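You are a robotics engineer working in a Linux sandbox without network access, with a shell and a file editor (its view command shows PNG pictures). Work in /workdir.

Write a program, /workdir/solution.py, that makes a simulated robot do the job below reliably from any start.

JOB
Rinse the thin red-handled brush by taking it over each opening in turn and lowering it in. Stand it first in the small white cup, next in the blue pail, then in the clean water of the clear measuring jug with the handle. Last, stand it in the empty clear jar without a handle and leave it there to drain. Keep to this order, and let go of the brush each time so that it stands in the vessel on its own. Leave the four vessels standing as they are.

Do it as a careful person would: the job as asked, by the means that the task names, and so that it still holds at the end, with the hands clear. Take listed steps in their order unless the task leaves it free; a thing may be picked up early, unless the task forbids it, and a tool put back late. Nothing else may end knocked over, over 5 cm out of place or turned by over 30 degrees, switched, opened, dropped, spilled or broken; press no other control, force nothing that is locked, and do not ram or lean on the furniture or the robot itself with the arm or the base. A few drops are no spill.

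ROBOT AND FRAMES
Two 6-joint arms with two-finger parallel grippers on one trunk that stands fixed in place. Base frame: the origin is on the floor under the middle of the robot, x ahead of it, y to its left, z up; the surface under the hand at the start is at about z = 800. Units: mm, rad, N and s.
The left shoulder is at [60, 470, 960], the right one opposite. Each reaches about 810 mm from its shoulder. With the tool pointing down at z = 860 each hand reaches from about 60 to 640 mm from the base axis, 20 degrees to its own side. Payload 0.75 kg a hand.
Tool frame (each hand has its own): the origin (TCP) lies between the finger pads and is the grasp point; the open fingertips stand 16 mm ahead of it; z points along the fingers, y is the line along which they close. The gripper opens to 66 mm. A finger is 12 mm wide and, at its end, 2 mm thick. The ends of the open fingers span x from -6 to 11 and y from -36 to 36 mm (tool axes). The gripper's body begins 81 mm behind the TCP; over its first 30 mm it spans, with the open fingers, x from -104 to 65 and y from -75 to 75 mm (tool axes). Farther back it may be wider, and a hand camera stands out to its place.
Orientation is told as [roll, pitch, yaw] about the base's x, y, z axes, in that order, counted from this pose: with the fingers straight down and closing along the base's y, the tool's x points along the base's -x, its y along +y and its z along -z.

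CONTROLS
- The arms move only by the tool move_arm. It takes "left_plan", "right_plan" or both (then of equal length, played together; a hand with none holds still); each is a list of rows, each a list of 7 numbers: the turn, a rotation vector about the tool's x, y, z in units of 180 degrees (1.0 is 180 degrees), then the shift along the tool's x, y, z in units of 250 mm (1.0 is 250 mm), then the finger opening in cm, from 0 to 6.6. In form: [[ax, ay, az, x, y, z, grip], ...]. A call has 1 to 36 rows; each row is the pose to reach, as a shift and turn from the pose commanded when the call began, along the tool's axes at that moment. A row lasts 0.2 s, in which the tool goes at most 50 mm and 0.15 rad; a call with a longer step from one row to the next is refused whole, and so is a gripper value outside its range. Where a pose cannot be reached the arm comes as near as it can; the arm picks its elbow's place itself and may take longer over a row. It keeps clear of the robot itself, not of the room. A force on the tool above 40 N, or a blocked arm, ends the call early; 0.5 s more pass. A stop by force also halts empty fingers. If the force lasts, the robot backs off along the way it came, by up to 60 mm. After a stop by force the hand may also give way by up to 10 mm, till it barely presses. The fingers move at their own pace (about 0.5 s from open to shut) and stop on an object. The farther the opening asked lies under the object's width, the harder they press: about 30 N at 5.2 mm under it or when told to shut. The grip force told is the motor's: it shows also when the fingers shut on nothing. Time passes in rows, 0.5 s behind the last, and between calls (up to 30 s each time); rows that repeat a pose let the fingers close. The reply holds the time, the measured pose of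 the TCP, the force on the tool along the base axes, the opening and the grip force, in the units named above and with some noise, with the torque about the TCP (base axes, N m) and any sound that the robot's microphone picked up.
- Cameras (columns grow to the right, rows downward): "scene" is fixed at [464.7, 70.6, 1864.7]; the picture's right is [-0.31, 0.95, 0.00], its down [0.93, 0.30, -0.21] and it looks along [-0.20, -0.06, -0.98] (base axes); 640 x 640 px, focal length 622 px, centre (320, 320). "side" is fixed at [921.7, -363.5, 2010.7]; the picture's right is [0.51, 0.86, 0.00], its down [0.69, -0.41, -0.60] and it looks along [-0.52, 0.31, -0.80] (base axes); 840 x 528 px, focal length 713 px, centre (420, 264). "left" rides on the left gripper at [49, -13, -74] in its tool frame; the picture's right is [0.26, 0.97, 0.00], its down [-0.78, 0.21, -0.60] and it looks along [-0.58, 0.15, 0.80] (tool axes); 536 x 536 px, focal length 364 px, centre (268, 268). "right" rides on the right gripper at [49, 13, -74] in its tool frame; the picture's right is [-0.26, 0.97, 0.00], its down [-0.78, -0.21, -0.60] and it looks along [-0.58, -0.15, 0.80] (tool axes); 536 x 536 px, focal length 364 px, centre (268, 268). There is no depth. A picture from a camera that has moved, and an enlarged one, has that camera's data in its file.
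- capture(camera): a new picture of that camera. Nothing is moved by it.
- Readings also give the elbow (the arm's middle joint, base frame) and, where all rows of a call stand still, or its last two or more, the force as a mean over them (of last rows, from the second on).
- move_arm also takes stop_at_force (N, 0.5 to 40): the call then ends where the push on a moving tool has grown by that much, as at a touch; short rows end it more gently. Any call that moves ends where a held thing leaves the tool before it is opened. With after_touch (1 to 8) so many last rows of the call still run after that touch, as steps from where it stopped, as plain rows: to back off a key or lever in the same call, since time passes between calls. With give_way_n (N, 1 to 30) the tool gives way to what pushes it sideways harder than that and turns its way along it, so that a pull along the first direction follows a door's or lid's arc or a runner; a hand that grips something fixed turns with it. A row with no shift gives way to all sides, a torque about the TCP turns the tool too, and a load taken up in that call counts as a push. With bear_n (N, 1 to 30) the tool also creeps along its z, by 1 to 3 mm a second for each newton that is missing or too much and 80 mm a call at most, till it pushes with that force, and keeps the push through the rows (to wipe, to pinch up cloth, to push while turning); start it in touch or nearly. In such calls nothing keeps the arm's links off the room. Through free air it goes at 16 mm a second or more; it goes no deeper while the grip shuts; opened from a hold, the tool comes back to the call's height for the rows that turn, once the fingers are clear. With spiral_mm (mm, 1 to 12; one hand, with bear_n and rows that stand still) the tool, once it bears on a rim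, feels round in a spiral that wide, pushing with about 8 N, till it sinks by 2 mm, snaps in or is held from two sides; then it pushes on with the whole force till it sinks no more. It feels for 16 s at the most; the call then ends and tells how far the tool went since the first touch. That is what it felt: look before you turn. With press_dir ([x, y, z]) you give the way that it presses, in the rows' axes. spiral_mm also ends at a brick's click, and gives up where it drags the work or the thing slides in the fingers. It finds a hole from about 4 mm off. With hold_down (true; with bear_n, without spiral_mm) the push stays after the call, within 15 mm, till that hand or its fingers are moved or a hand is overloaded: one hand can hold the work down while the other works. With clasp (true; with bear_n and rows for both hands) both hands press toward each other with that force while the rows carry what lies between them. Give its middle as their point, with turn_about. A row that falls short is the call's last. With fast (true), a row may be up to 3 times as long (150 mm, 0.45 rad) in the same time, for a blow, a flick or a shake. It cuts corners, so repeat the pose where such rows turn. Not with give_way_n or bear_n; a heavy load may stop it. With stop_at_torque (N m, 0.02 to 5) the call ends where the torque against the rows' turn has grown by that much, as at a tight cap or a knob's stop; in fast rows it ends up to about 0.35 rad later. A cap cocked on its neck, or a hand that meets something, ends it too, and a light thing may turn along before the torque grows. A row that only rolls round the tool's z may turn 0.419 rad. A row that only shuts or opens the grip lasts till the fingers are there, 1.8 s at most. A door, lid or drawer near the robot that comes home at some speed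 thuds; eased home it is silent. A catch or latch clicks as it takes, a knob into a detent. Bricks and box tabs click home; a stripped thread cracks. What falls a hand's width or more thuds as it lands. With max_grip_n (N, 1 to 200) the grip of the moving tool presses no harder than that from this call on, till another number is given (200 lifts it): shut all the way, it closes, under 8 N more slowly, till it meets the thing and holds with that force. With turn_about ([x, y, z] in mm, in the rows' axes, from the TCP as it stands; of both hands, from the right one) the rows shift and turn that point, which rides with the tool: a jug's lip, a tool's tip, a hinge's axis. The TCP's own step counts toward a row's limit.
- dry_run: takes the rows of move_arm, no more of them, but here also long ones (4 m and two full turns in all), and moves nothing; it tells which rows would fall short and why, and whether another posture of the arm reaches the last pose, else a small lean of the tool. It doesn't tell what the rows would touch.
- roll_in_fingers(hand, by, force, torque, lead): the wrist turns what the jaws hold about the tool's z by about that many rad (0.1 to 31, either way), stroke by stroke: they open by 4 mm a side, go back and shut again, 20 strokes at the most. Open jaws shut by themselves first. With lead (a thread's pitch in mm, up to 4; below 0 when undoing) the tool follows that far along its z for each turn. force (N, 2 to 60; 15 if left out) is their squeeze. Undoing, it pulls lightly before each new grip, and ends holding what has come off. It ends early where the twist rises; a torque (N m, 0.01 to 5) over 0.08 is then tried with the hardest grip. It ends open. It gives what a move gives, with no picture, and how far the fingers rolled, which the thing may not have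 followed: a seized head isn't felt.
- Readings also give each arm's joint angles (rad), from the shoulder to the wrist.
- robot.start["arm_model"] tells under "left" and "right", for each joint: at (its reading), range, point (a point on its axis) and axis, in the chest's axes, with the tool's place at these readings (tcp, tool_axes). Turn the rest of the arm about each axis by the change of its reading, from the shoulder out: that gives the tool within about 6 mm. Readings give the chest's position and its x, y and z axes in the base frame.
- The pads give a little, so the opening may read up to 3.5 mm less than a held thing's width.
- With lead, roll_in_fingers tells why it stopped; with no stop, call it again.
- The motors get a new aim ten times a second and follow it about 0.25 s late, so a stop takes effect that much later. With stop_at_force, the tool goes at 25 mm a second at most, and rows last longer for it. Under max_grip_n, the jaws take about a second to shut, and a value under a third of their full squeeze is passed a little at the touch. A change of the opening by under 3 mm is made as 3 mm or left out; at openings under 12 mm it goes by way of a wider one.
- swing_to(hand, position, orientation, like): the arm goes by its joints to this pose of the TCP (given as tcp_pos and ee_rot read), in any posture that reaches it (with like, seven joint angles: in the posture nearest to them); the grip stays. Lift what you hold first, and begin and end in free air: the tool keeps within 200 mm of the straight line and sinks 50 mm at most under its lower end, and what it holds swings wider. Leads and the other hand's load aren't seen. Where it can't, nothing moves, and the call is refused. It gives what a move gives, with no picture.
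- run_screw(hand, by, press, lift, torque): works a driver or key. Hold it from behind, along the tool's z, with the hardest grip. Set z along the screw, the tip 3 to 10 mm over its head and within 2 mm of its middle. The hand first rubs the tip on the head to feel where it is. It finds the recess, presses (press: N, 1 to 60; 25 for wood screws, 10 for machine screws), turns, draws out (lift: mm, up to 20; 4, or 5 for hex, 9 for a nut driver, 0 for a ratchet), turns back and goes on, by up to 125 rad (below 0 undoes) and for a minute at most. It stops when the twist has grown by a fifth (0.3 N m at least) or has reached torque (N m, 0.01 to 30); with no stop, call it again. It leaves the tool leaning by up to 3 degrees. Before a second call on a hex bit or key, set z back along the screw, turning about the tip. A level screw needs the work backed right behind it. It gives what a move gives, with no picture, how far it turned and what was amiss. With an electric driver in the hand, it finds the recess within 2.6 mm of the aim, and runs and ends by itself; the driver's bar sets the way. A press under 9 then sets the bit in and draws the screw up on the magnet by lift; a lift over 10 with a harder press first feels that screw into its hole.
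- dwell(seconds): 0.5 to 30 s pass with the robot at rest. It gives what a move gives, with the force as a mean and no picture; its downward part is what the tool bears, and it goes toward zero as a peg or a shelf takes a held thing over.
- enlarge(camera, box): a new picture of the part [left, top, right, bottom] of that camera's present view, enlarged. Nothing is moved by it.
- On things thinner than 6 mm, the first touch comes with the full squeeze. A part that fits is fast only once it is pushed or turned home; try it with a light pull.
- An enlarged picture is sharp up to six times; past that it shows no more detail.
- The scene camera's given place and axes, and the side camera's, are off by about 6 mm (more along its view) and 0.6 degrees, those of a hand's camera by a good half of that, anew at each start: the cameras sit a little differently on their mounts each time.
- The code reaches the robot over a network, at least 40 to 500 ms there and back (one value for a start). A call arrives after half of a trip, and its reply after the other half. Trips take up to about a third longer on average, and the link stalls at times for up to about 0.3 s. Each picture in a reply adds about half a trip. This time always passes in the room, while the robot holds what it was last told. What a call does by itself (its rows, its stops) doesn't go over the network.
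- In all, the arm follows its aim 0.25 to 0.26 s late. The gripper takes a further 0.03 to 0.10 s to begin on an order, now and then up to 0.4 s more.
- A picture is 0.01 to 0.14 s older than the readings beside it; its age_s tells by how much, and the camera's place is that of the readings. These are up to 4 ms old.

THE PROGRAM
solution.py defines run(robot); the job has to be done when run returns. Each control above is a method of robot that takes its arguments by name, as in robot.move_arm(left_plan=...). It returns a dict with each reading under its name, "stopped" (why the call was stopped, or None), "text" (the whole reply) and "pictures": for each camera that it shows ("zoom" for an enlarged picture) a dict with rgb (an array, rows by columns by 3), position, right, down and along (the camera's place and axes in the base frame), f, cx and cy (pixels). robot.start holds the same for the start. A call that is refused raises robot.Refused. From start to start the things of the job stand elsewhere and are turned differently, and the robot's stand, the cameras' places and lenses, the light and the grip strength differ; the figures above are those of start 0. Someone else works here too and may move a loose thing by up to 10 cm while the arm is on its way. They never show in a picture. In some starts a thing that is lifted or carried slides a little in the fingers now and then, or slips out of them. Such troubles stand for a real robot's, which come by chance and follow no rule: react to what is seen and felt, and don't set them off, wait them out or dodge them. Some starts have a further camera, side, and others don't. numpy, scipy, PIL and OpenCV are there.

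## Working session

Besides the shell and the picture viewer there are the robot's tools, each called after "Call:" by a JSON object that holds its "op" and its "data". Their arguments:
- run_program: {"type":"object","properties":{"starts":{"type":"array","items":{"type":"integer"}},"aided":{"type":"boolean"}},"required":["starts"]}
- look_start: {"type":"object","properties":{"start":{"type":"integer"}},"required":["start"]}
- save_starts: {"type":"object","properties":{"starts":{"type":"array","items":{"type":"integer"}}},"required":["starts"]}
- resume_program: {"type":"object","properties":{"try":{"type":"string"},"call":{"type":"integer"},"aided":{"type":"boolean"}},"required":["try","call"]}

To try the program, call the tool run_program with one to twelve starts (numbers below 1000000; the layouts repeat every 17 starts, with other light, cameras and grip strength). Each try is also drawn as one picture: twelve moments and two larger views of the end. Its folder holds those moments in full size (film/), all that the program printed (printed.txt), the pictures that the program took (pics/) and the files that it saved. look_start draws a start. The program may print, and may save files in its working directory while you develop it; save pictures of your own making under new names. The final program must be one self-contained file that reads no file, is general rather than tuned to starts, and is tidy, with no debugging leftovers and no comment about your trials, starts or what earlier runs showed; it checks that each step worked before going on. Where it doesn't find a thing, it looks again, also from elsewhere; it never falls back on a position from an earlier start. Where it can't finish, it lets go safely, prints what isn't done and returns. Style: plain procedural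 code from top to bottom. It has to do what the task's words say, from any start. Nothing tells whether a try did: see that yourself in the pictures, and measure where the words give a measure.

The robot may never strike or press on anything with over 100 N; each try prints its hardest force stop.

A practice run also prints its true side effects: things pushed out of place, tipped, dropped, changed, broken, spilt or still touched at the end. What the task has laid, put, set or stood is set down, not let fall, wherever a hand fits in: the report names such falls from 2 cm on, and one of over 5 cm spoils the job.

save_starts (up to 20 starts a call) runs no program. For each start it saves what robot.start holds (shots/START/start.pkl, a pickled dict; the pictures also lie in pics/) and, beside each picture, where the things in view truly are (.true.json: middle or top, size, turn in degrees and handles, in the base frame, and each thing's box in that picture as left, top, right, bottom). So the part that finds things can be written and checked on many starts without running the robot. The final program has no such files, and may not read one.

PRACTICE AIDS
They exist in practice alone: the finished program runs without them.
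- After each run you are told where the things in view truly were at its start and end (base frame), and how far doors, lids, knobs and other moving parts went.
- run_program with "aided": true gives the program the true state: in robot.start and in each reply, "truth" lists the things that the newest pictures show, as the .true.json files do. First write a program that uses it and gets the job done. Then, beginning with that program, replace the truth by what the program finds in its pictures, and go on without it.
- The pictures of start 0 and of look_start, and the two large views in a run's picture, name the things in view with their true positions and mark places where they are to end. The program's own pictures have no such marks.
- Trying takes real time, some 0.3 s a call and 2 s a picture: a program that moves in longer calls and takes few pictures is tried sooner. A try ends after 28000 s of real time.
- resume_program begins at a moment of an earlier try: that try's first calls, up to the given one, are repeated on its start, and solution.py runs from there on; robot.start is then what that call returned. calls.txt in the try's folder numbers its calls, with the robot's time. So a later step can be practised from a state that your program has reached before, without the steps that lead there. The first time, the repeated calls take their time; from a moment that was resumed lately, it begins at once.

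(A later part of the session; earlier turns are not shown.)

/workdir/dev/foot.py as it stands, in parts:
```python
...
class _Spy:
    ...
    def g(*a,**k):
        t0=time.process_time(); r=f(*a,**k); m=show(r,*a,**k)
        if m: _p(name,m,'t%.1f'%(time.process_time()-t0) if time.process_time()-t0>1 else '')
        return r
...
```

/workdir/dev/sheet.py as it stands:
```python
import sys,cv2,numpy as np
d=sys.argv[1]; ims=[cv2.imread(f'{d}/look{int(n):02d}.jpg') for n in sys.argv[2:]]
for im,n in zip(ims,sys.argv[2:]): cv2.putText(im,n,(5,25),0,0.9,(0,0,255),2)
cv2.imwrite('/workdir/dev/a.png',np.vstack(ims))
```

```bash
cd /workdir; head -50 runs/009_start1/log.txt | cut -c1-330; for i in 2 6 8; do echo == $i; grep -B3 -A3 STOPPED runs/009_start$i/log.txt | cut -c1-330; done
```

```text
  2   5.6 travel right True q [-0.4  0.1  1.3  0.6  2.  -1.8] err [ 1.4 -0.2 -3.1] margin 2 
  5  12.8 travel left True q [ 0.4  0.1  1.3 -0.6  2.   1.8] err [ 0.6  1.1 -0.3] margin 225 
 10  15.6 LOOK 1 False t9.4 sup [[68, 232, 137, 109], [51, 125, 85, 77], [29, 101, 80, 64]] brush [47, 35, 0] others [56, 63] strain 12
            right fix [ 8.7 -4.4  7.5  0.9 -3.6  2.8]
            left fix [ 5.   6.1  2.6  0.8  0.  -2.7]
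            tip [308.5 -12.8 804.6] lean 90 in None ERR butt [ 0.1 -1.  -0.4] tip [-0.5 -1.  -0.4] gauge [9.  3.2] truetip [-120.  -65.    5.]
 10  15.6 plan_pick cup: right station 94 angle 80 roll 180 t2.6
 12  42.8 travel left True q [-0.2 -0.   1.4 -0.5  1.6  1.2] err [ 0.4  3.1 -2.6] margin 143 
 16  44.1 LOOK 2 True t2.5 sup [[63, 234, 132, 108], [55, 127, 81, 78], [29, 121, 2, 24]] brush [47, 37, 9] others [93, 52, 74] strain 3
            left fix [ 2.4 -2.  -2.3  1.1 -1.  -0.3]
            tip [308.3 -13.3 804.6] lean 90 in None ERR butt [ 0.4 -1.6 -0.5] tip [-0.5 -1.6 -0.4] gauge [8.8 3.3] truetip [-120.  -65.    5.]
 19  57.4 travel right True q [0.9 0.3 1.9 0.2 0.9 2.4] err [ 0.7 -0.   0.2] margin 20 
 23  58.7 LOOK 3 True t2.5 sup [[101, 249, 0, 0], [1, 0, 0, 0], [28, 71, 0, 11]] brush [18, 17, 23] others [53, 44, 46] strain 3
            right fix [-1.6  1.7  2.9 -0.5  0.1  1.6]
            tip [307.4 -12.3 804.7] lean 90 in None ERR butt [ 2.  -0.6 -0.4] tip [-0.9 -0.6 -0.3] gauge [8.3 3.4] truetip [-120.  -65.    5.]
 24  65.2 slide_to True err [-2.5  0.2 -0.4] 0.4 deg F [2. 1. 6.] 
 25  66.8 slide_to True err [ 1.2 -1.4 -1.7] 0.3 deg F [-8. -8.  3.] 
 26  68.6 slide_to True err [ 0.3  1.4 -0.4] 0.8 deg F [ 0. -0. -7.] 
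 30  69.9 LOOK 4 True t2.2 sup [[100, 251, 0, 0], [0, 0, 0, 0], [25, 76, 0, 12]] brush [21, 15, 13] others [51, 40] strain 2
            right fix [ 1.4  0.  -0.2  0.  -0.3 -0.1]
            tip [306.7 -11.8 804.7] lean 90 in None ERR butt [ 1.5 -0.4 -0.4] tip [-1.1 -0.4 -0.3] gauge [7.8 3.6] truetip [-120.  -65.    5.]
 31  75.4 slide_to True err [1.7 0.  6.3] 0.6 deg F [ 2. -2. 18.] 
 32  77.0 slide_to True err [1.9 0.  6.3] 0.6 deg F [ -3. -11.  24.] 
 33  78.5 STOPPED move_arm stopped in row 4 (right hand): the force on the tool passed its limit at 40 N (the readings are from after the stop); the commanded pose is now the measured one | clock: 78.5 left_tcp_pos: [397.3, 296.7, 1158.4] left_ee_rot: [0.005, -0.553, -1.524] left_ft_force: [0.1, 0.9, -0.1] left_wrist_torque: [-0
 33  78.5 slide_to False err [1.6 0.2 6.3] 0.6 deg F [ 0. -1.  2.] 
 35  81.9 slide_to True err [ 0.7 -1.   2.1] 0.4 deg F [-0.  1. -9.] 
 35  81.9 transfer =========== cup False t20.1
 38  90.9 travel right True q [-0.4  0.   1.3  0.5  2.  -1.7] err [ 1.2 -3.9  0.2] margin 11 
 40  94.5 travel left True q [ 0.4  0.   1.3 -0.6  2.   1.7] err [ 4.3  2.1 -0.4] margin 140 
 44  95.8 LOOK 5 True t2.3 sup [[71, 234, 136, 109], [50, 131, 65, 84], [26, 109, 90, 52]] brush [47, 34, 0] others [80, 44, 62] strain 5
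            right fix [-3.4 -1.  -0.2  0.3  0.1 -1.5]
            left fix [ 1.7  0.7 -1.2 -1.4  1.7  0.6]
            tip [307.5 -13.2 804.6] lean 90 in None ERR butt [ 0.2 -1.6 -0.6] tip [-0.6 -1.6 -0.4] gauge [8.1 3.4] truetip [-120.  -65.    5.]
 44  95.8 plan_pick cup: right station 94 angle -80 roll 0 t2.6
 46 116.2 travel left True q [-0.2 -0.1  1.4 -0.5  1.6  1.3] err [ 2.7  1.1 -2.8] margin 143 
 50 117.5 LOOK 6 True t2.3 sup [[68, 235, 131, 106], [47, 128, 76, 84], [31, 130, 1, 21]] brush [47, 36, 8] others [90, 72] strain 3
            left fix [ 0.2  0.1  1.3  1.3 -1.6 -0.8]
            tip [307.7 -13.4 804.5] lean 90 in None ERR butt [ 0.4 -1.8 -0.7] tip [-0.6 -1.8 -0.5] gauge [8.3 3.4] truetip [-120.  -65.    5.]
 52 126.8 travel right True q [ 0.9  0.3  1.9  0.2  0.9 -0.8] err [-0.3 -0.8 -6. ] margin 19 
 56 128.1 LOOK 7 True t2.4 sup [[100, 250, 0, 0], [0, 15, 14, 16], [27, 84, 0, 12]] brush [31, 26, 25] others [82, 49] strain 5
            right fix [ 3.5 -2.8 -2.7 -0.3  2.5  0.4]
            tip [307.2 -11.8 804.5] lean 90 in None ERR butt [ 0.8 -0.3 -0.7] tip [-0.8 -0.3 -0.5] gauge [8.  3.5] truetip [-120.  -65.    5.]
 57 134.4 slide_to True err [-0.1 -0.  -2.7] 0.3 deg F [2. 2. 5.] 
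 58 136.2 slide_to True err [0.1 0.6 2.5] 0.5 deg F [ 6.  8. -8.] 
 59 138.0 slide_to True err [-0.6 -0.  -0.7] 0.1 deg F [-5. -9.  3.] 
 63 139.3 LOOK 8 True t2.2 sup [[103, 249, 0, 0], [0, 17, 18, 18], [33, 84, 0, 12]] brush [33, 27, 20] others [78, 54] strain 5
            right fix [-0.4  1.2  0.5 -0.1 -0.  -0.7]
            tip [307.9 -12.1 804.5] lean 90 in None ERR butt [ 0.6 -0.4 -0.7] tip [-0.3 -0.4 -0.5] gauge [8.2 3.3] truetip [-120.  -65.    5.]
 64 144.6 slide_to True err [ 0.8 -0.4  3.4] 0.5 deg F [ -7. -11.  15.] 
 65 146.2 slide_to True err [ 1.1 -0.4  3.3] 0.4 deg F [-4. -9. 23.] 
== 2
            tip [ 294.2 -116.8  804.7] lean 90 in None ERR butt [-0.2  1.9 -0.3] tip [-0.6  1.9 -0.3] gauge [-5.3 -3.7] truetip [-96.  79.   5.]
 31  70.4 slide_to True err [0.1 1.1 0.2] 0.2 deg F [ 0. -1.  5.] 
 32  71.8 slide_to True err [0.8 1.  2.4] 0.2 deg F [-3.  0. 14.] 
 33  72.8 STOPPED move_arm stopped in row 1 (right hand): the force on the tool passed its limit at 40 N (the readings are from after the stop); the commanded pose is now the measured one | clock: 72.8 left_tcp_pos: [403.0, 296.3, 1152.8] left_ee_rot: [-0.004, -0.47, -1.539] left_ft_force: [3.6, -2.4, 1.9] left_mean force: [5.68
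 33  72.8 set_fingers right False 8.8 F [3. 1. 1.] 
 34  74.4 slide_to True err [-0.1  0.1  0. ] 0.2 deg F [-1. -2. -8.] 
 35  76.1 slide_to True err [-1.1 -0.6 -1.5] 0.4 deg F [  1.   1. -11.] 
== 6
            right fix [ 1.7 -0.3  0.2  0.1 -0.2  0.5]
            tip [402.8 -74.4 804.7] lean 90 in None ERR butt [-1.7 -0.8 -0.6] tip [-0.9 -0.8 -0.3] gauge [ 3.7 -8.6] truetip [-120.  -65.    5.]
 29  71.8 slide_to True err [ 1.9 -5.3  8. ] 0.5 deg F [-18. -21.  24.] 
 30  73.3 STOPPED move_arm stopped in row 3 (right hand): the force on the tool passed its limit at 40 N (the readings are from after the stop); the commanded pose is now the measured one | clock: 73.3 left_tcp_pos: [393.4, 300.8, 1157.1] left_ee_rot: [0.019, -0.505, -1.63] left_ft_force: [3.2, -0.7, 4.8] left_wrist_torque: [0.2
 30  73.3 slide_to False err [ 1.9 -3.7  8.4] 0.2 deg F [1. 1. 1.] 
 32  77.8 slide_to True err [ 1.9 -2.2 -0.5] 0.3 deg F [ 3.  4. -9.] 
 32  77.8 transfer =========== cup False t17.5
== 8
 31  67.0 slide_to True err [1.6 3.4 4.9] 0.9 deg F [-1. -2.  6.] 
 32  68.6 slide_to True err [-0.4 -0.2 -0.7] 0.2 deg F [ 7.  6. 12.] 
 33  70.1 slide_to True err [-0.  -0.2  5.3] 0.2 deg F [-0. -2. 20.] 
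 34  70.9 STOPPED move_arm stopped in row 1 (right hand): the force on the tool passed its limit at 47 N (the readings are from after the stop); the commanded pose is now the measured one | clock: 70.9 left_tcp_pos: [404.7, 292.0, 1155.4] left_ee_rot: [-0.002, -0.537, -1.59] left_ft_force: [0.4, -0.4, 1.1] left_mean force: [4.37
 34  70.9 set_fingers right False 13.8 F [ 0.  0. -1.] 
 35  72.3 slide_to True err [-1.  -1.3 -0.8] 0.7 deg F [12. 11. -3.] 
 36  74.2 slide_to True err [-0.8 -0.3 -3.1] 0.8 deg F [ -1.  -0. -10.] 
```

```bash
cd /workdir; cat > dev/brief.py <<'E'
import sys,re
def brief(d):
    t=open(d+'/log.txt').read().replace('\n            ',' | ')
    print('#####',d)
    for l in t.split('\n'):
        keep=False
        if 'LOOK' in l:
            m=re.search(r'ERR butt \[(.*?)\] tip \[(.*?)\]',l)
            e=max(abs(float(v)) for g in m.groups() for v in g.split()) if m else 0
            mv=[max(abs(float(v)) for v in g.split()) for g in re.findall(r'MOVED \w+ \[(.*?)\]',l)]
            ts=[max(abs(float(v)) for v in g.split()) for g in re.findall(r'tipshift \[(.*?)\]',l)]
            keep=(' False ' in l and 'LOOK 1 ' not in l) or e>6 or max(mv+[0])>5 or max(ts+[0])>8
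            l=re.sub(r'sup \[\[.*?\]\] ','',l); l=re.sub(r'gauge \[.*?\] ','',l); l=re.sub(r' t\d+\.\d ',' ',l)
            if '-v' not in sys.argv: l=re.sub(r'\| (left|right) fix \[.*?\] ','',l)
        elif 'STOPPED' in l: keep=True; l=l[:130]
        elif 'plan_' in l or 'transfer' in l or 'Error' in l: keep=True
        elif 'travel' in l: keep='False' in l or float(l.split('margin')[1].split()[0])<-1
        elif 'slide_to' in l:
            m=re.search(r'err \[(.*?)\]',l); keep=max(abs(float(v)) for v in m.group(1).split())>5
        elif 'set_fingers' in l: keep=not 5<float(l.split()[5])<10
        if keep: print(re.sub(r' +',' ',l).replace('[ ','['))
for d in sys.argv[1:]:
    if d!='-v': brief(d)
E
python dev/brief.py runs/009_start{2,3,4,5}
```

```text
##### runs/009_start2
 10 15.0 plan_pick cup: right station 94 angle 80 roll 180 t2.7
 33 72.8 STOPPED move_arm stopped in row 1 (right hand): the force on the tool passed its limit at 40 N (the readings are from af
 36 79.7 plan_stance cup: [330. 6. 195.] 
 59 111.2 LOOK 8 False brush [43, 40, 36] others [71, 118] strain 3 | tip [370.9 -185. 804.6] lean 36 in cup ERR butt [1.1 0.3 -0.1] tip [-0.4 1.2 1.1] truetip [-19.1 11.3 3.4]
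 59 111.2 transfer =========== cup True t30.3
 59 111.2 plan_pick pail: right station 55 angle 75 roll 180 t1.9
 83 156.2 plan_stance pail: [150. 6. 165.] 
 89 164.6 LOOK 12 True brush [0, 26, 33] others [57] strain 5 held [-48. -0.4 -6.7] 72 tipshift [-0.7 -0.2 8. ] w 7.7 | tip [405.2 -40.1 942.3] lean 49 in None ERR butt [0.7 5.9 2.6] tip [1.1 6.6 2.5] truetip [1. -9.8 139.8]
100 181.7 LOOK 14 False brush [0, 20, 22] others [37] strain 3 held [-65.1 -0.5 -6.9] 76 tipshift [-12. -0.2 -12.6] w 7.5 | tip [447.8 -64.7 816.4] lean 52 in None ERR butt [-10.5 11.8 11.3] tip [-10.4 8.7 13.4] truetip [55.4 -38.2 3. ]
101 190.0 plan_stance pail: [150. 6. 165.] 
106 192.8 LOOK 15 False brush [2, 22, 38] others [45] strain 3 held [-45.9 -0.2 -4.7] 76 tipshift [19. 1.3 2.8] w 7.5 | tip [413.2 -41. 938.7] lean 49 in None ERR butt [1.8 2.9 0.4] tip [2.7 1.9 1.9] truetip [7.4 -7.5 136.8]
106 192.8 plan_stance pail: [150. 18. 165.] 
129 227.6 slide_to True err [2.4 0.1 5.6] 0.4 deg F [5. 6. -5.] 
134 231.4 LOOK 20 False brush [0, 3, 36] others [21, 0, 33, 0] strain 5 | tip [425.3 -81.7 817.9] lean 52 in None ERR butt [4.5 31.5 15. ] tip [-36.4 -14.3 14.9] truetip [58.7 -33.5 3. ]
134 231.4 transfer =========== pail False t38.7
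142 244.5 LOOK 21 False brush [26, 26, 9] others [27, 56] strain 10 | tip [462. -69. 801.6] lean 52 in pail ERR butt [-0.7 -0.7 -3.1] tip [0.6 -1.2 -1.4] truetip [58.7 -33.5 3. ]
142 244.5 plan_pick pail: right station 55 angle 75 roll 165 t1.4
164 292.9 plan_stance pail: [150. 6. 165.] 
187 322.9 transfer =========== pail True t28.7
187 322.9 plan_pick jug: left station 75 angle -35 roll 0 t1.4
201 357.1 slide_to True err [3. 4.7 -7.5] 1.3 deg F [2. -5. 4.] 
213 377.2 plan_stance jug: [165. 6. 0.] 
236 407.8 transfer =========== jug True t21.8
236 407.8 plan_pick jar: left station 20 angle 15 roll 180 t1.9
260 452.8 plan_stance jar: [75. 18. 0.] 
265 459.2 LOOK 39 True brush [35, 34, 31] others [103] strain 12 MOVED cup [1.5 -2.6] held [-1.8 -0. -5. ] 17 tipshift [6. -2.1 3.8] w 6.0 | tip [267.6 112. 1010.1] lean 19 in None ERR butt [-0.5 4.6 -7.5] tip [-0.4 6.3 -8.1] truetip [1. -5.7 218.2]
272 471.4 LOOK 40 True brush [40, 27, 27] others [79] strain 3 held [-1.9 0.6 -4.4] 18 tipshift [3.4 -2.1 -0.5] w 6.0 | tip [262.5 82.8 826.3] lean 18 in None ERR butt [-1.4 3.4 -8.5] tip [-0.8 10.6 -10.9] truetip [-3.6 -39.5 37.2]
277 477.8 LOOK 41 True brush [34, 29, 20] others [80] strain 1 held [-3.1 0.5 -9.2] 19 tipshift [5.3 -1.6 -7.1] w 6.0 | tip [258.2 86.1 805.1] lean 17 in jar ERR butt [-0.5 6.1 -3.9] tip [-1.2 16.3 -7.2] truetip [-7.6 -41.5 12.2]
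284 488.7 LOOK 42 False brush [48, 31, 0] others [63, 77] strain 4 | tip [260.3 79.4 800.4] lean 24 in jar ERR butt [1.2 0.2 -1.3] tip [0.1 5.9 -3.8] truetip [-7.1 -37.9 4.2]
284 488.7 transfer =========== jar True t22.1
##### runs/009_start3
 10 15.4 plan_pick cup: right station 113 angle -68 roll 0 t1.9
 32 72.0 plan_stance cup: [330. 6. 0.] 
 55 106.6 LOOK 8 False brush [43, 22, 40] others [51, 104] strain 3 | tip [409.4 -270.4 803.8] lean 36 in cup ERR butt [0.9 0.5 -0. ] tip [-0.2 -0.2 0.4] truetip [-18.1 12.3 3.4]
 55 106.6 transfer =========== cup True t29.1
 55 106.6 plan_pick pail: right station 55 angle -55 roll 0 t1.4
 76 147.7 plan_stance pail: [165. 18. 330.] 
100 188.2 LOOK 15 False brush [4, 30, 25] others [44, 58] strain 3 | tip [536.5 -10. 803.2] lean 53 in pail ERR butt [-0.3 0.5 -2.2] tip [1.4 -0.8 0.2] truetip [65. -15.9 3. ]
100 188.2 transfer =========== pail True t23.4
100 188.2 plan_pick jug: left station 75 angle -35 roll 0 t1.2
120 227.4 LOOK 18 True brush [14, 7, 35] others [50, 41] strain 2 | tip [542.7 -13.2 810.7] lean 56 in None ERR butt [-0.7 2.2 -5.7] tip [7.5 -4.6 7.7] truetip [65. -15.9 3. ]
124 240.9 plan_stance jug: [195. 6. 0.] 
148 278.2 transfer =========== jug True t24.5
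148 278.2 plan_pick jar: left station 20 angle 15 roll 240 t1.9
170 322.2 plan_stance jar: [120. 18. 0.] 
194 359.6 LOOK 29 False brush [47, 31, 10] others [61, 86] strain 5 | tip [345.3 94.8 802.1] lean 24 in jar ERR butt [1.3 -0.6 -1.1] tip [1.7 0.6 -1.5] truetip [15.2 -31.4 3.6]
194 359.6 transfer =========== jar True t21.6
##### runs/009_start4
 10 15.0 plan_pick cup: right station 93 angle 68 roll 180 t2.4
 34 74.7 plan_stance cup: [330. 6. 195.] 
 40 82.6 LOOK 5 True brush [21, 30, 33] others [83] strain 6 held [-82.3 -0.3 -19. ] 68 tipshift [3.3 0.2 1.2] w 8.7 | tip [521.1 -199.1 911.4] lean 26 in None ERR butt [0.4 -1.5 -6. ] tip [-0.6 -6.4 -6.9] truetip [1.3 14.8 118.3]
 51 98.2 LOOK 7 True brush [22, 28, 33] others [83] strain 1 held [-86.2 -0.3 -22. ] 68 tipshift [-0.3 0.2 -1. ] w 8.7 | tip [508.1 -201.3 801.1] lean 27 in cup ERR butt [1.6 -0.4 -0.6] tip [1.8 -6.1 -2.2] truetip [-13.5 12.9 3.4]
 58 109.1 LOOK 8 False brush [31, 26, 39] others [58, 88] strain 4 | tip [501.7 -197.5 803. ] lean 35 in cup ERR butt [-0.2 -0.2 0.2] tip [-0.3 -2.3 -0.4] truetip [-17.1 13.3 3.4]
 58 109.1 transfer =========== cup True t26.9
 58 109.1 plan_pick pail: right station 55 angle -55 roll 15 t1.5
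 80 154.1 plan_stance pail: [135. 18. 330.] 
104 193.4 transfer =========== pail True t23.3
104 193.4 plan_pick jug: left station 75 angle -35 roll 0 
127 240.2 slide_to True err [0.6 2.5 -5.2] 0.8 deg F [-2. 1. -9.] 
128 244.1 plan_stance jug: [165. 6. 0.] 
151 279.2 transfer =========== jug True t21.9
151 279.2 plan_pick jar: left station 20 angle 15 roll 255 t1.5
173 321.5 plan_stance jar: [105. 18. 0.] 
197 356.7 LOOK 29 False brush [44, 23, 6] others [46, 22, 72, 11] strain 4 | tip [310.2 48.2 802.8] lean 25 in jar ERR butt [-0.7 0.8 -2.7] tip [0.2 -3.9 -0.7] truetip [7.1 -31.5 3.5]
197 356.7 transfer =========== jar True t21.2
##### runs/009_start5
 10 16.1 plan_pick cup: right station 93 angle 68 roll 180 t2.4
 35 85.8 plan_stance cup: [330. 6. 195.] 
 59 125.2 LOOK 8 False brush [45, 43, 30] others [71, 114] strain 3 | tip [466.6 -213. 803.9] lean 35 in cup ERR butt [-0.1 0.3 0.2] tip [0.1 0. 0. ] truetip [-18.5 11.1 3.9]
 59 125.2 transfer =========== cup True t29.8
 59 125.2 plan_pick pail: right station 55 angle 55 roll 195 t1.2
 82 174.1 plan_stance pail: [180. 18. 150.] 
106 216.5 LOOK 15 False brush [24, 25, 18] others [37, 63] strain 3 | tip [537.5 6.7 805.8] lean 53 in pail ERR butt [-2.2 0.8 -0.7] tip [0.9 -0.5 3.3] truetip [68.8 0.4 2.5]
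106 216.5 transfer =========== pail True t22.7
106 216.5 plan_pick jug: left station 55 angle -55 roll 15 t2.1
129 272.7 plan_stance jug: [240. 18. 0.] 
153 313.4 LOOK 22 False brush [23, 23, 24] others [47, 62] strain 4 | tip [471.1 339.8 804.7] lean 37 in jug ERR butt [-3. -4.1 2.3] tip [-1.6 -6.1 1.7] truetip [24.2 38.6 3. ]
153 313.4 transfer =========== jug True t24.5
153 313.4 plan_pick jar: left station 20 angle 55 roll 195 t1.2
176 364.7 plan_stance jar: [255. 18. 180.] 
200 403.4 LOOK 29 False brush [24, 22, 24] others [31, 28] strain 3 | tip [333.3 152.7 800.6] lean 22 in jar ERR butt [-1.7 -2.5 -2. ] tip [0.1 -3.9 -2.3] truetip [6. 29.5 2.9]
200 403.4 transfer =========== jar True t20.0
```

```bash
cd /workdir; python dev/brief.py runs/009_start{6,7,8}
```

```text
##### runs/009_start6
 10 17.0 plan_pick cup: right station 93 angle -68 roll 0 t2.1
 29 71.8 slide_to True err [1.9 -5.3 8. ] 0.5 deg F [-18. -21. 24.] 
 30 73.3 STOPPED move_arm stopped in row 3 (right hand): the force on the tool passed its limit at 40 N (the readings are from af
 30 73.3 slide_to False err [1.9 -3.7 8.4] 0.2 deg F [1. 1. 1.] 
 32 77.8 transfer =========== cup False t17.5
 40 88.4 plan_pick cup: right station 93 angle -68 roll 0 t2.3
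 63 143.4 slide_to True err [2.8 -0.2 7.9] 0.9 deg F [-6. -16. 30.] 
 65 147.3 slide_to True err [-4.9 8.2 1.1] 1.2 deg F [-0. 1. -10.] 
 66 150.8 plan_stance cup: [285. 6. 30.] 
 73 165.3 slide_to True err [0.1 8.3 -0.6] 1.3 deg F [16. 10. 0.] 
 78 170.7 LOOK 10 True brush [19, 23, 15] others [55] strain 1 held [95.3 -0. -15.9] -71 tipshift [-0.1 1.6 -1.3] w 9.0 | tip [571.8 -299.2 821.5] lean 27 in None ERR butt [1.5 -6.2 -1.4] tip [-1. 2.3 2.9] truetip [-3.8 7. 18.6]
 90 190.7 LOOK 12 False brush [38, 25, 30] others [64, 90] strain 6 | tip [571.2 -285.9 802.6] lean 36 in cup ERR butt [-0.7 -2.4 -2.1] tip [0.2 0.6 -0.3] truetip [-5.6 20.7 2.9]
 90 190.7 transfer =========== cup True t26.0
 90 190.7 plan_pick pail: right station 55 angle -55 roll 15 t1.9
113 241.4 slide_to True err [-1.9 0.1 -6.4] 0.6 deg F [3. 0. -9.] 
114 244.9 plan_stance pail: [165. 32. 315.] 
121 260.1 slide_to True err [-1.5 -1. -6.7] 0.9 deg F [2. 3. 5.] 
133 283.9 slide_to True err [3.2 2.1 5.6] 0.8 deg F [17. 17. -1.] 
138 288.3 LOOK 19 False brush [11, 30, 18] others [27, 47] strain 1 | tip [593.2 -29.4 807.4] lean 55 in pail ERR butt [-1.4 0.9 -4.4] tip [4.1 -1.8 3.9] truetip [65.3 -20. 3.5]
138 288.3 transfer =========== pail True t25.4
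138 288.3 plan_pick jug: left station 75 angle 35 roll 180 t1.1
152 328.0 slide_to True err [4.5 6.1 -5.1] 1.0 deg F [-21. 25. -4.] 
163 350.9 plan_stance jug: [195. 32. 225.] 
171 369.5 slide_to True err [0.8 1.2 -5.8] 0.9 deg F [4. -2. 6.] 
187 392.7 LOOK 26 False brush [45, 32, 35] others [15, 109] strain 6 | tip [579.8 205.3 802.1] lean 35 in jug ERR butt [-0.3 0.8 -2. ] tip [1.1 0.1 -1.2] truetip [43.9 12.3 3.3]
187 392.7 transfer =========== jug True t23.5
187 392.7 plan_pick jar: left station 20 angle -55 roll 45 t1.2
213 448.7 plan_stance jar: [255. 18. 0.] 
237 488.3 LOOK 33 False brush [20, 14, 37] others [46, 59] strain 1 | tip [400.1 224.2 801.2] lean 25 in jar ERR butt [-0.6 -0.9 -3. ] tip [0.9 1.6 -1.8] truetip [7.9 33.7 3. ]
237 488.3 transfer =========== jar True t17.8
##### runs/009_start7
 10 14.1 plan_pick cup: right station 67 angle -55 roll 0 t1.4
 19 50.4 travel right True q [0.4 0.2 2.2 0.9 0.8 -1.9] err [-4.5 -0.8 -3. ] margin -2 
 35 72.4 plan_stance cup: [150. 6. 330.] 
 59 106.2 LOOK 8 False brush [40, 36, 30] others [50, 104] strain 2 | tip [430.1 -181.7 803.3] lean 35 in cup ERR butt [-1.4 0.3 -2.1] tip [1.6 -0.3 -0.1] truetip [18.9 -9.7 3.3]
 59 106.2 transfer =========== cup True t30.6
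 59 106.2 plan_pick pail: left station 55 angle 35 roll 270 t2.8
 74 139.5 slide_to True err [-0.7 0.4 -6.5] 0.6 deg F [13. -22. -2.] 
 84 153.3 plan_stance pail: [105. 18. 180.] 
108 189.6 LOOK 15 False brush [11, 27, 25] others [59, 61] strain 2 | tip [483.1 -61.2 802.5] lean 52 in pail ERR butt [-0.1 1.2 -1.6] tip [-1. 0. -0.4] truetip [18.7 -65.2 3. ]
108 189.6 transfer =========== pail True t24.2
108 189.6 plan_pick jug: left station 75 angle -35 roll 0 t1.3
121 210.8 LOOK 17 True brush [12, 26, 38] others [68, 64] strain 5 | tip [484. -61.7 809.6] lean 54 in pail ERR butt [-1.2 5.6 -0.1] tip [-0.4 0.5 6.7] truetip [18.7 -65.2 3. ]
127 218.7 LOOK 18 True brush [11, 24, 32] others [8, 31, 57, 5] strain 3 | tip [483.5 -61.9 810.6] lean 54 in pail ERR butt [-1.2 5.6 1.2] tip [-0.6 0.7 7.6] truetip [18.7 -65.2 3. ]
128 223.5 slide_to True err [2.5 -2.7 6.1] 0.9 deg F [-15. 15. -0.] 
133 233.4 plan_stance jug: [135. 6. 0.] 
138 238.0 LOOK 19 False brush [0, 0, 0] others [19, 19] strain 2 held [46. 0. -52.4] -35 tipshift [0. 0. 0.] w 8.1
138 238.0 plan_stance jug: [135. 6. 0.] 
143 243.4 LOOK 20 False brush [0, 0, 0] others [28, 28] strain 1 held [46. 0. -52.4] -35 tipshift [0. 0. 0.] w 8.1
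143 243.4 plan_stance jug: [135. 6. 0.] 
148 249.4 LOOK 21 False brush [0, 0, 0] others [27, 22] strain 1 held [46. 0. -52.4] -35 tipshift [0. 0. 0.] w 8.1
148 249.4 plan_stance jug: [135. 6. 0.] 
153 255.3 LOOK 22 False brush [0, 0, 0] others [25, 27] strain 1 held [46. 0. -52.4] -35 tipshift [0. 0. 0.] w 8.1
153 255.3 plan_stance jug: [135. 6. 0.] 
158 261.3 LOOK 23 False brush [0, 0, 0] others [28, 25] strain 1 held [46. 0. -52.4] -35 tipshift [0. 0. 0.] w 8.1
160 267.6 transfer =========== jug False t27.1
168 275.8 LOOK 24 False brush [42, 19, 12] others [] strain 10 | tip [460.9 306.1 803.2] lean 37 in jug ERR butt [0.1 0.8 -5.1] tip [3.6 -4.4 -0.6] truetip [39.1 -25.3 3.9]
168 275.8 plan_pick jug: left station 75 angle -55 roll 345 t1.5
190 314.0 plan_stance jug: [90. 6. 0.] 
195 317.1 LOOK 28 True brush [8, 17, 27] others [32] strain 5 held [70.2 2.2 -29.6] -58 tipshift [0.2 -1.2 -3.9] w 8.9 | tip [420. 334.7 984.5] lean 33 in None ERR butt [0.9 2.6 -7.4] tip [-2.5 -7. -1.5] truetip [4.3 5. 186. ]
201 327.1 LOOK 29 True brush [23, 9, 21] others [51] strain 3 held [65. 0.9 -30.2] -57 tipshift [-3.2 -0.1 2.6] w 8.9 | tip [419.4 303.4 822.4] lean 30 in None ERR butt [0.4 0.7 -7.9] tip [-1.3 -3.7 -5.5] truetip [2. -29. 27.9]
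206 332.4 LOOK 30 True brush [23, 3, 24] others [50] strain 2 held [64.9 0.9 -29.8] -56 tipshift [1.4 1.5 2.6] w 8.9 | tip [420.8 298. 798. ] lean 31 in jug ERR butt [0. 0.6 -8.4] tip [-0. -1.8 -7. ] truetip [2.3 -36. 5. ]
213 342.9 LOOK 31 False brush [34, 21, 21] others [60, 49] strain 6 | tip [419.2 296.2 799.5] lean 36 in jug ERR butt [-0.6 1.7 -0.2] tip [-3.2 6.7 -4.1] truetip [3.3 -45.6 3.6]
213 342.9 transfer =========== jug True t21.7
213 342.9 plan_pick jar: left station 20 angle 15 roll 15 t1.4
234 377.9 plan_stance jar: [75. 18. 0.] 
258 407.9 LOOK 38 False brush [37, 8, 12] others [26, 48] strain 6 | tip [314.5 101.3 799.3] lean 22 in jar ERR butt [0.8 0.6 -0.3] tip [-4.6 12.9 -4.3] truetip [-8.3 -34.5 3.6]
258 407.9 transfer =========== jar True t16.4
##### runs/009_start8
 10 14.4 plan_pick cup: right station 114 angle 80 roll 180 t2.2
 33 70.1 slide_to True err [-0. -0.2 5.3] 0.2 deg F [-0. -2. 20.] 
 34 70.9 STOPPED move_arm stopped in row 1 (right hand): the force on the tool passed its limit at 47 N (the readings are from af
 34 70.9 set_fingers right False 13.8 F [0. 0. -1.] 
 37 77.6 plan_stance cup: [330. 6. 180.] 
 42 82.9 LOOK 5 True brush [39, 18, 33] others [88] strain 3 held [-111.3 -2.2 -11.8] 78 tipshift [-2.7 1.1 2.6] w 8.7 | tip [430.8 -243.2 903.7] lean 26 in None ERR butt [1. -0.6 0.1] tip [0.8 -7.3 -1.6] truetip [0.3 9.8 105.3]
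 60 108.6 LOOK 8 False brush [42, 33, 39] others [93, 110] strain 2 | tip [411.6 -236. 801.5] lean 34 in cup ERR butt [-1.2 4.9 1.8] tip [-0. -3.9 -1.9] truetip [-17.6 14.2 3.4]
 60 108.6 transfer =========== cup True t29.3
 60 108.6 plan_pick pail: right station 55 angle -55 roll 0 t1.6
 84 154.6 plan_stance pail: [165. 18. 330.] 
 91 167.8 slide_to True err [1.5 -0.9 -5.2] 0.8 deg F [-14. -19. -9.] 
103 186.5 slide_to True err [-2.7 -3.5 -6.1] 1.2 deg F [6. 8. -4.] 
108 190.2 transfer =========== pail True t24.2
108 190.2 plan_pick jug: left station 10 angle 35 roll 180 t2.3
134 242.4 plan_stance jug: [210. 6. 195.] 
158 276.1 transfer =========== jug True t24.5
158 276.1 plan_pick jar: left station 20 angle 15 roll 180 t1.7
179 311.0 plan_stance jar: [150. 32. 255.] 
203 343.0 LOOK 29 False brush [23, 35, 39] others [28, 96] strain 5 | tip [349.3 105.1 803.4] lean 25 in jar ERR butt [-3.7 3.3 -2.8] tip [2. -1.9 0.5] truetip [26.3 -15.6 2.9]
203 343.0 transfer =========== jar True t20.9
```

```bash
cd /workdir; python dev/sheet.py runs/009_start2 14 20 41; cp dev/a.png dev/b.png; python dev/sheet.py runs/009_start7 19 30 38
```

```text
(no output)
```

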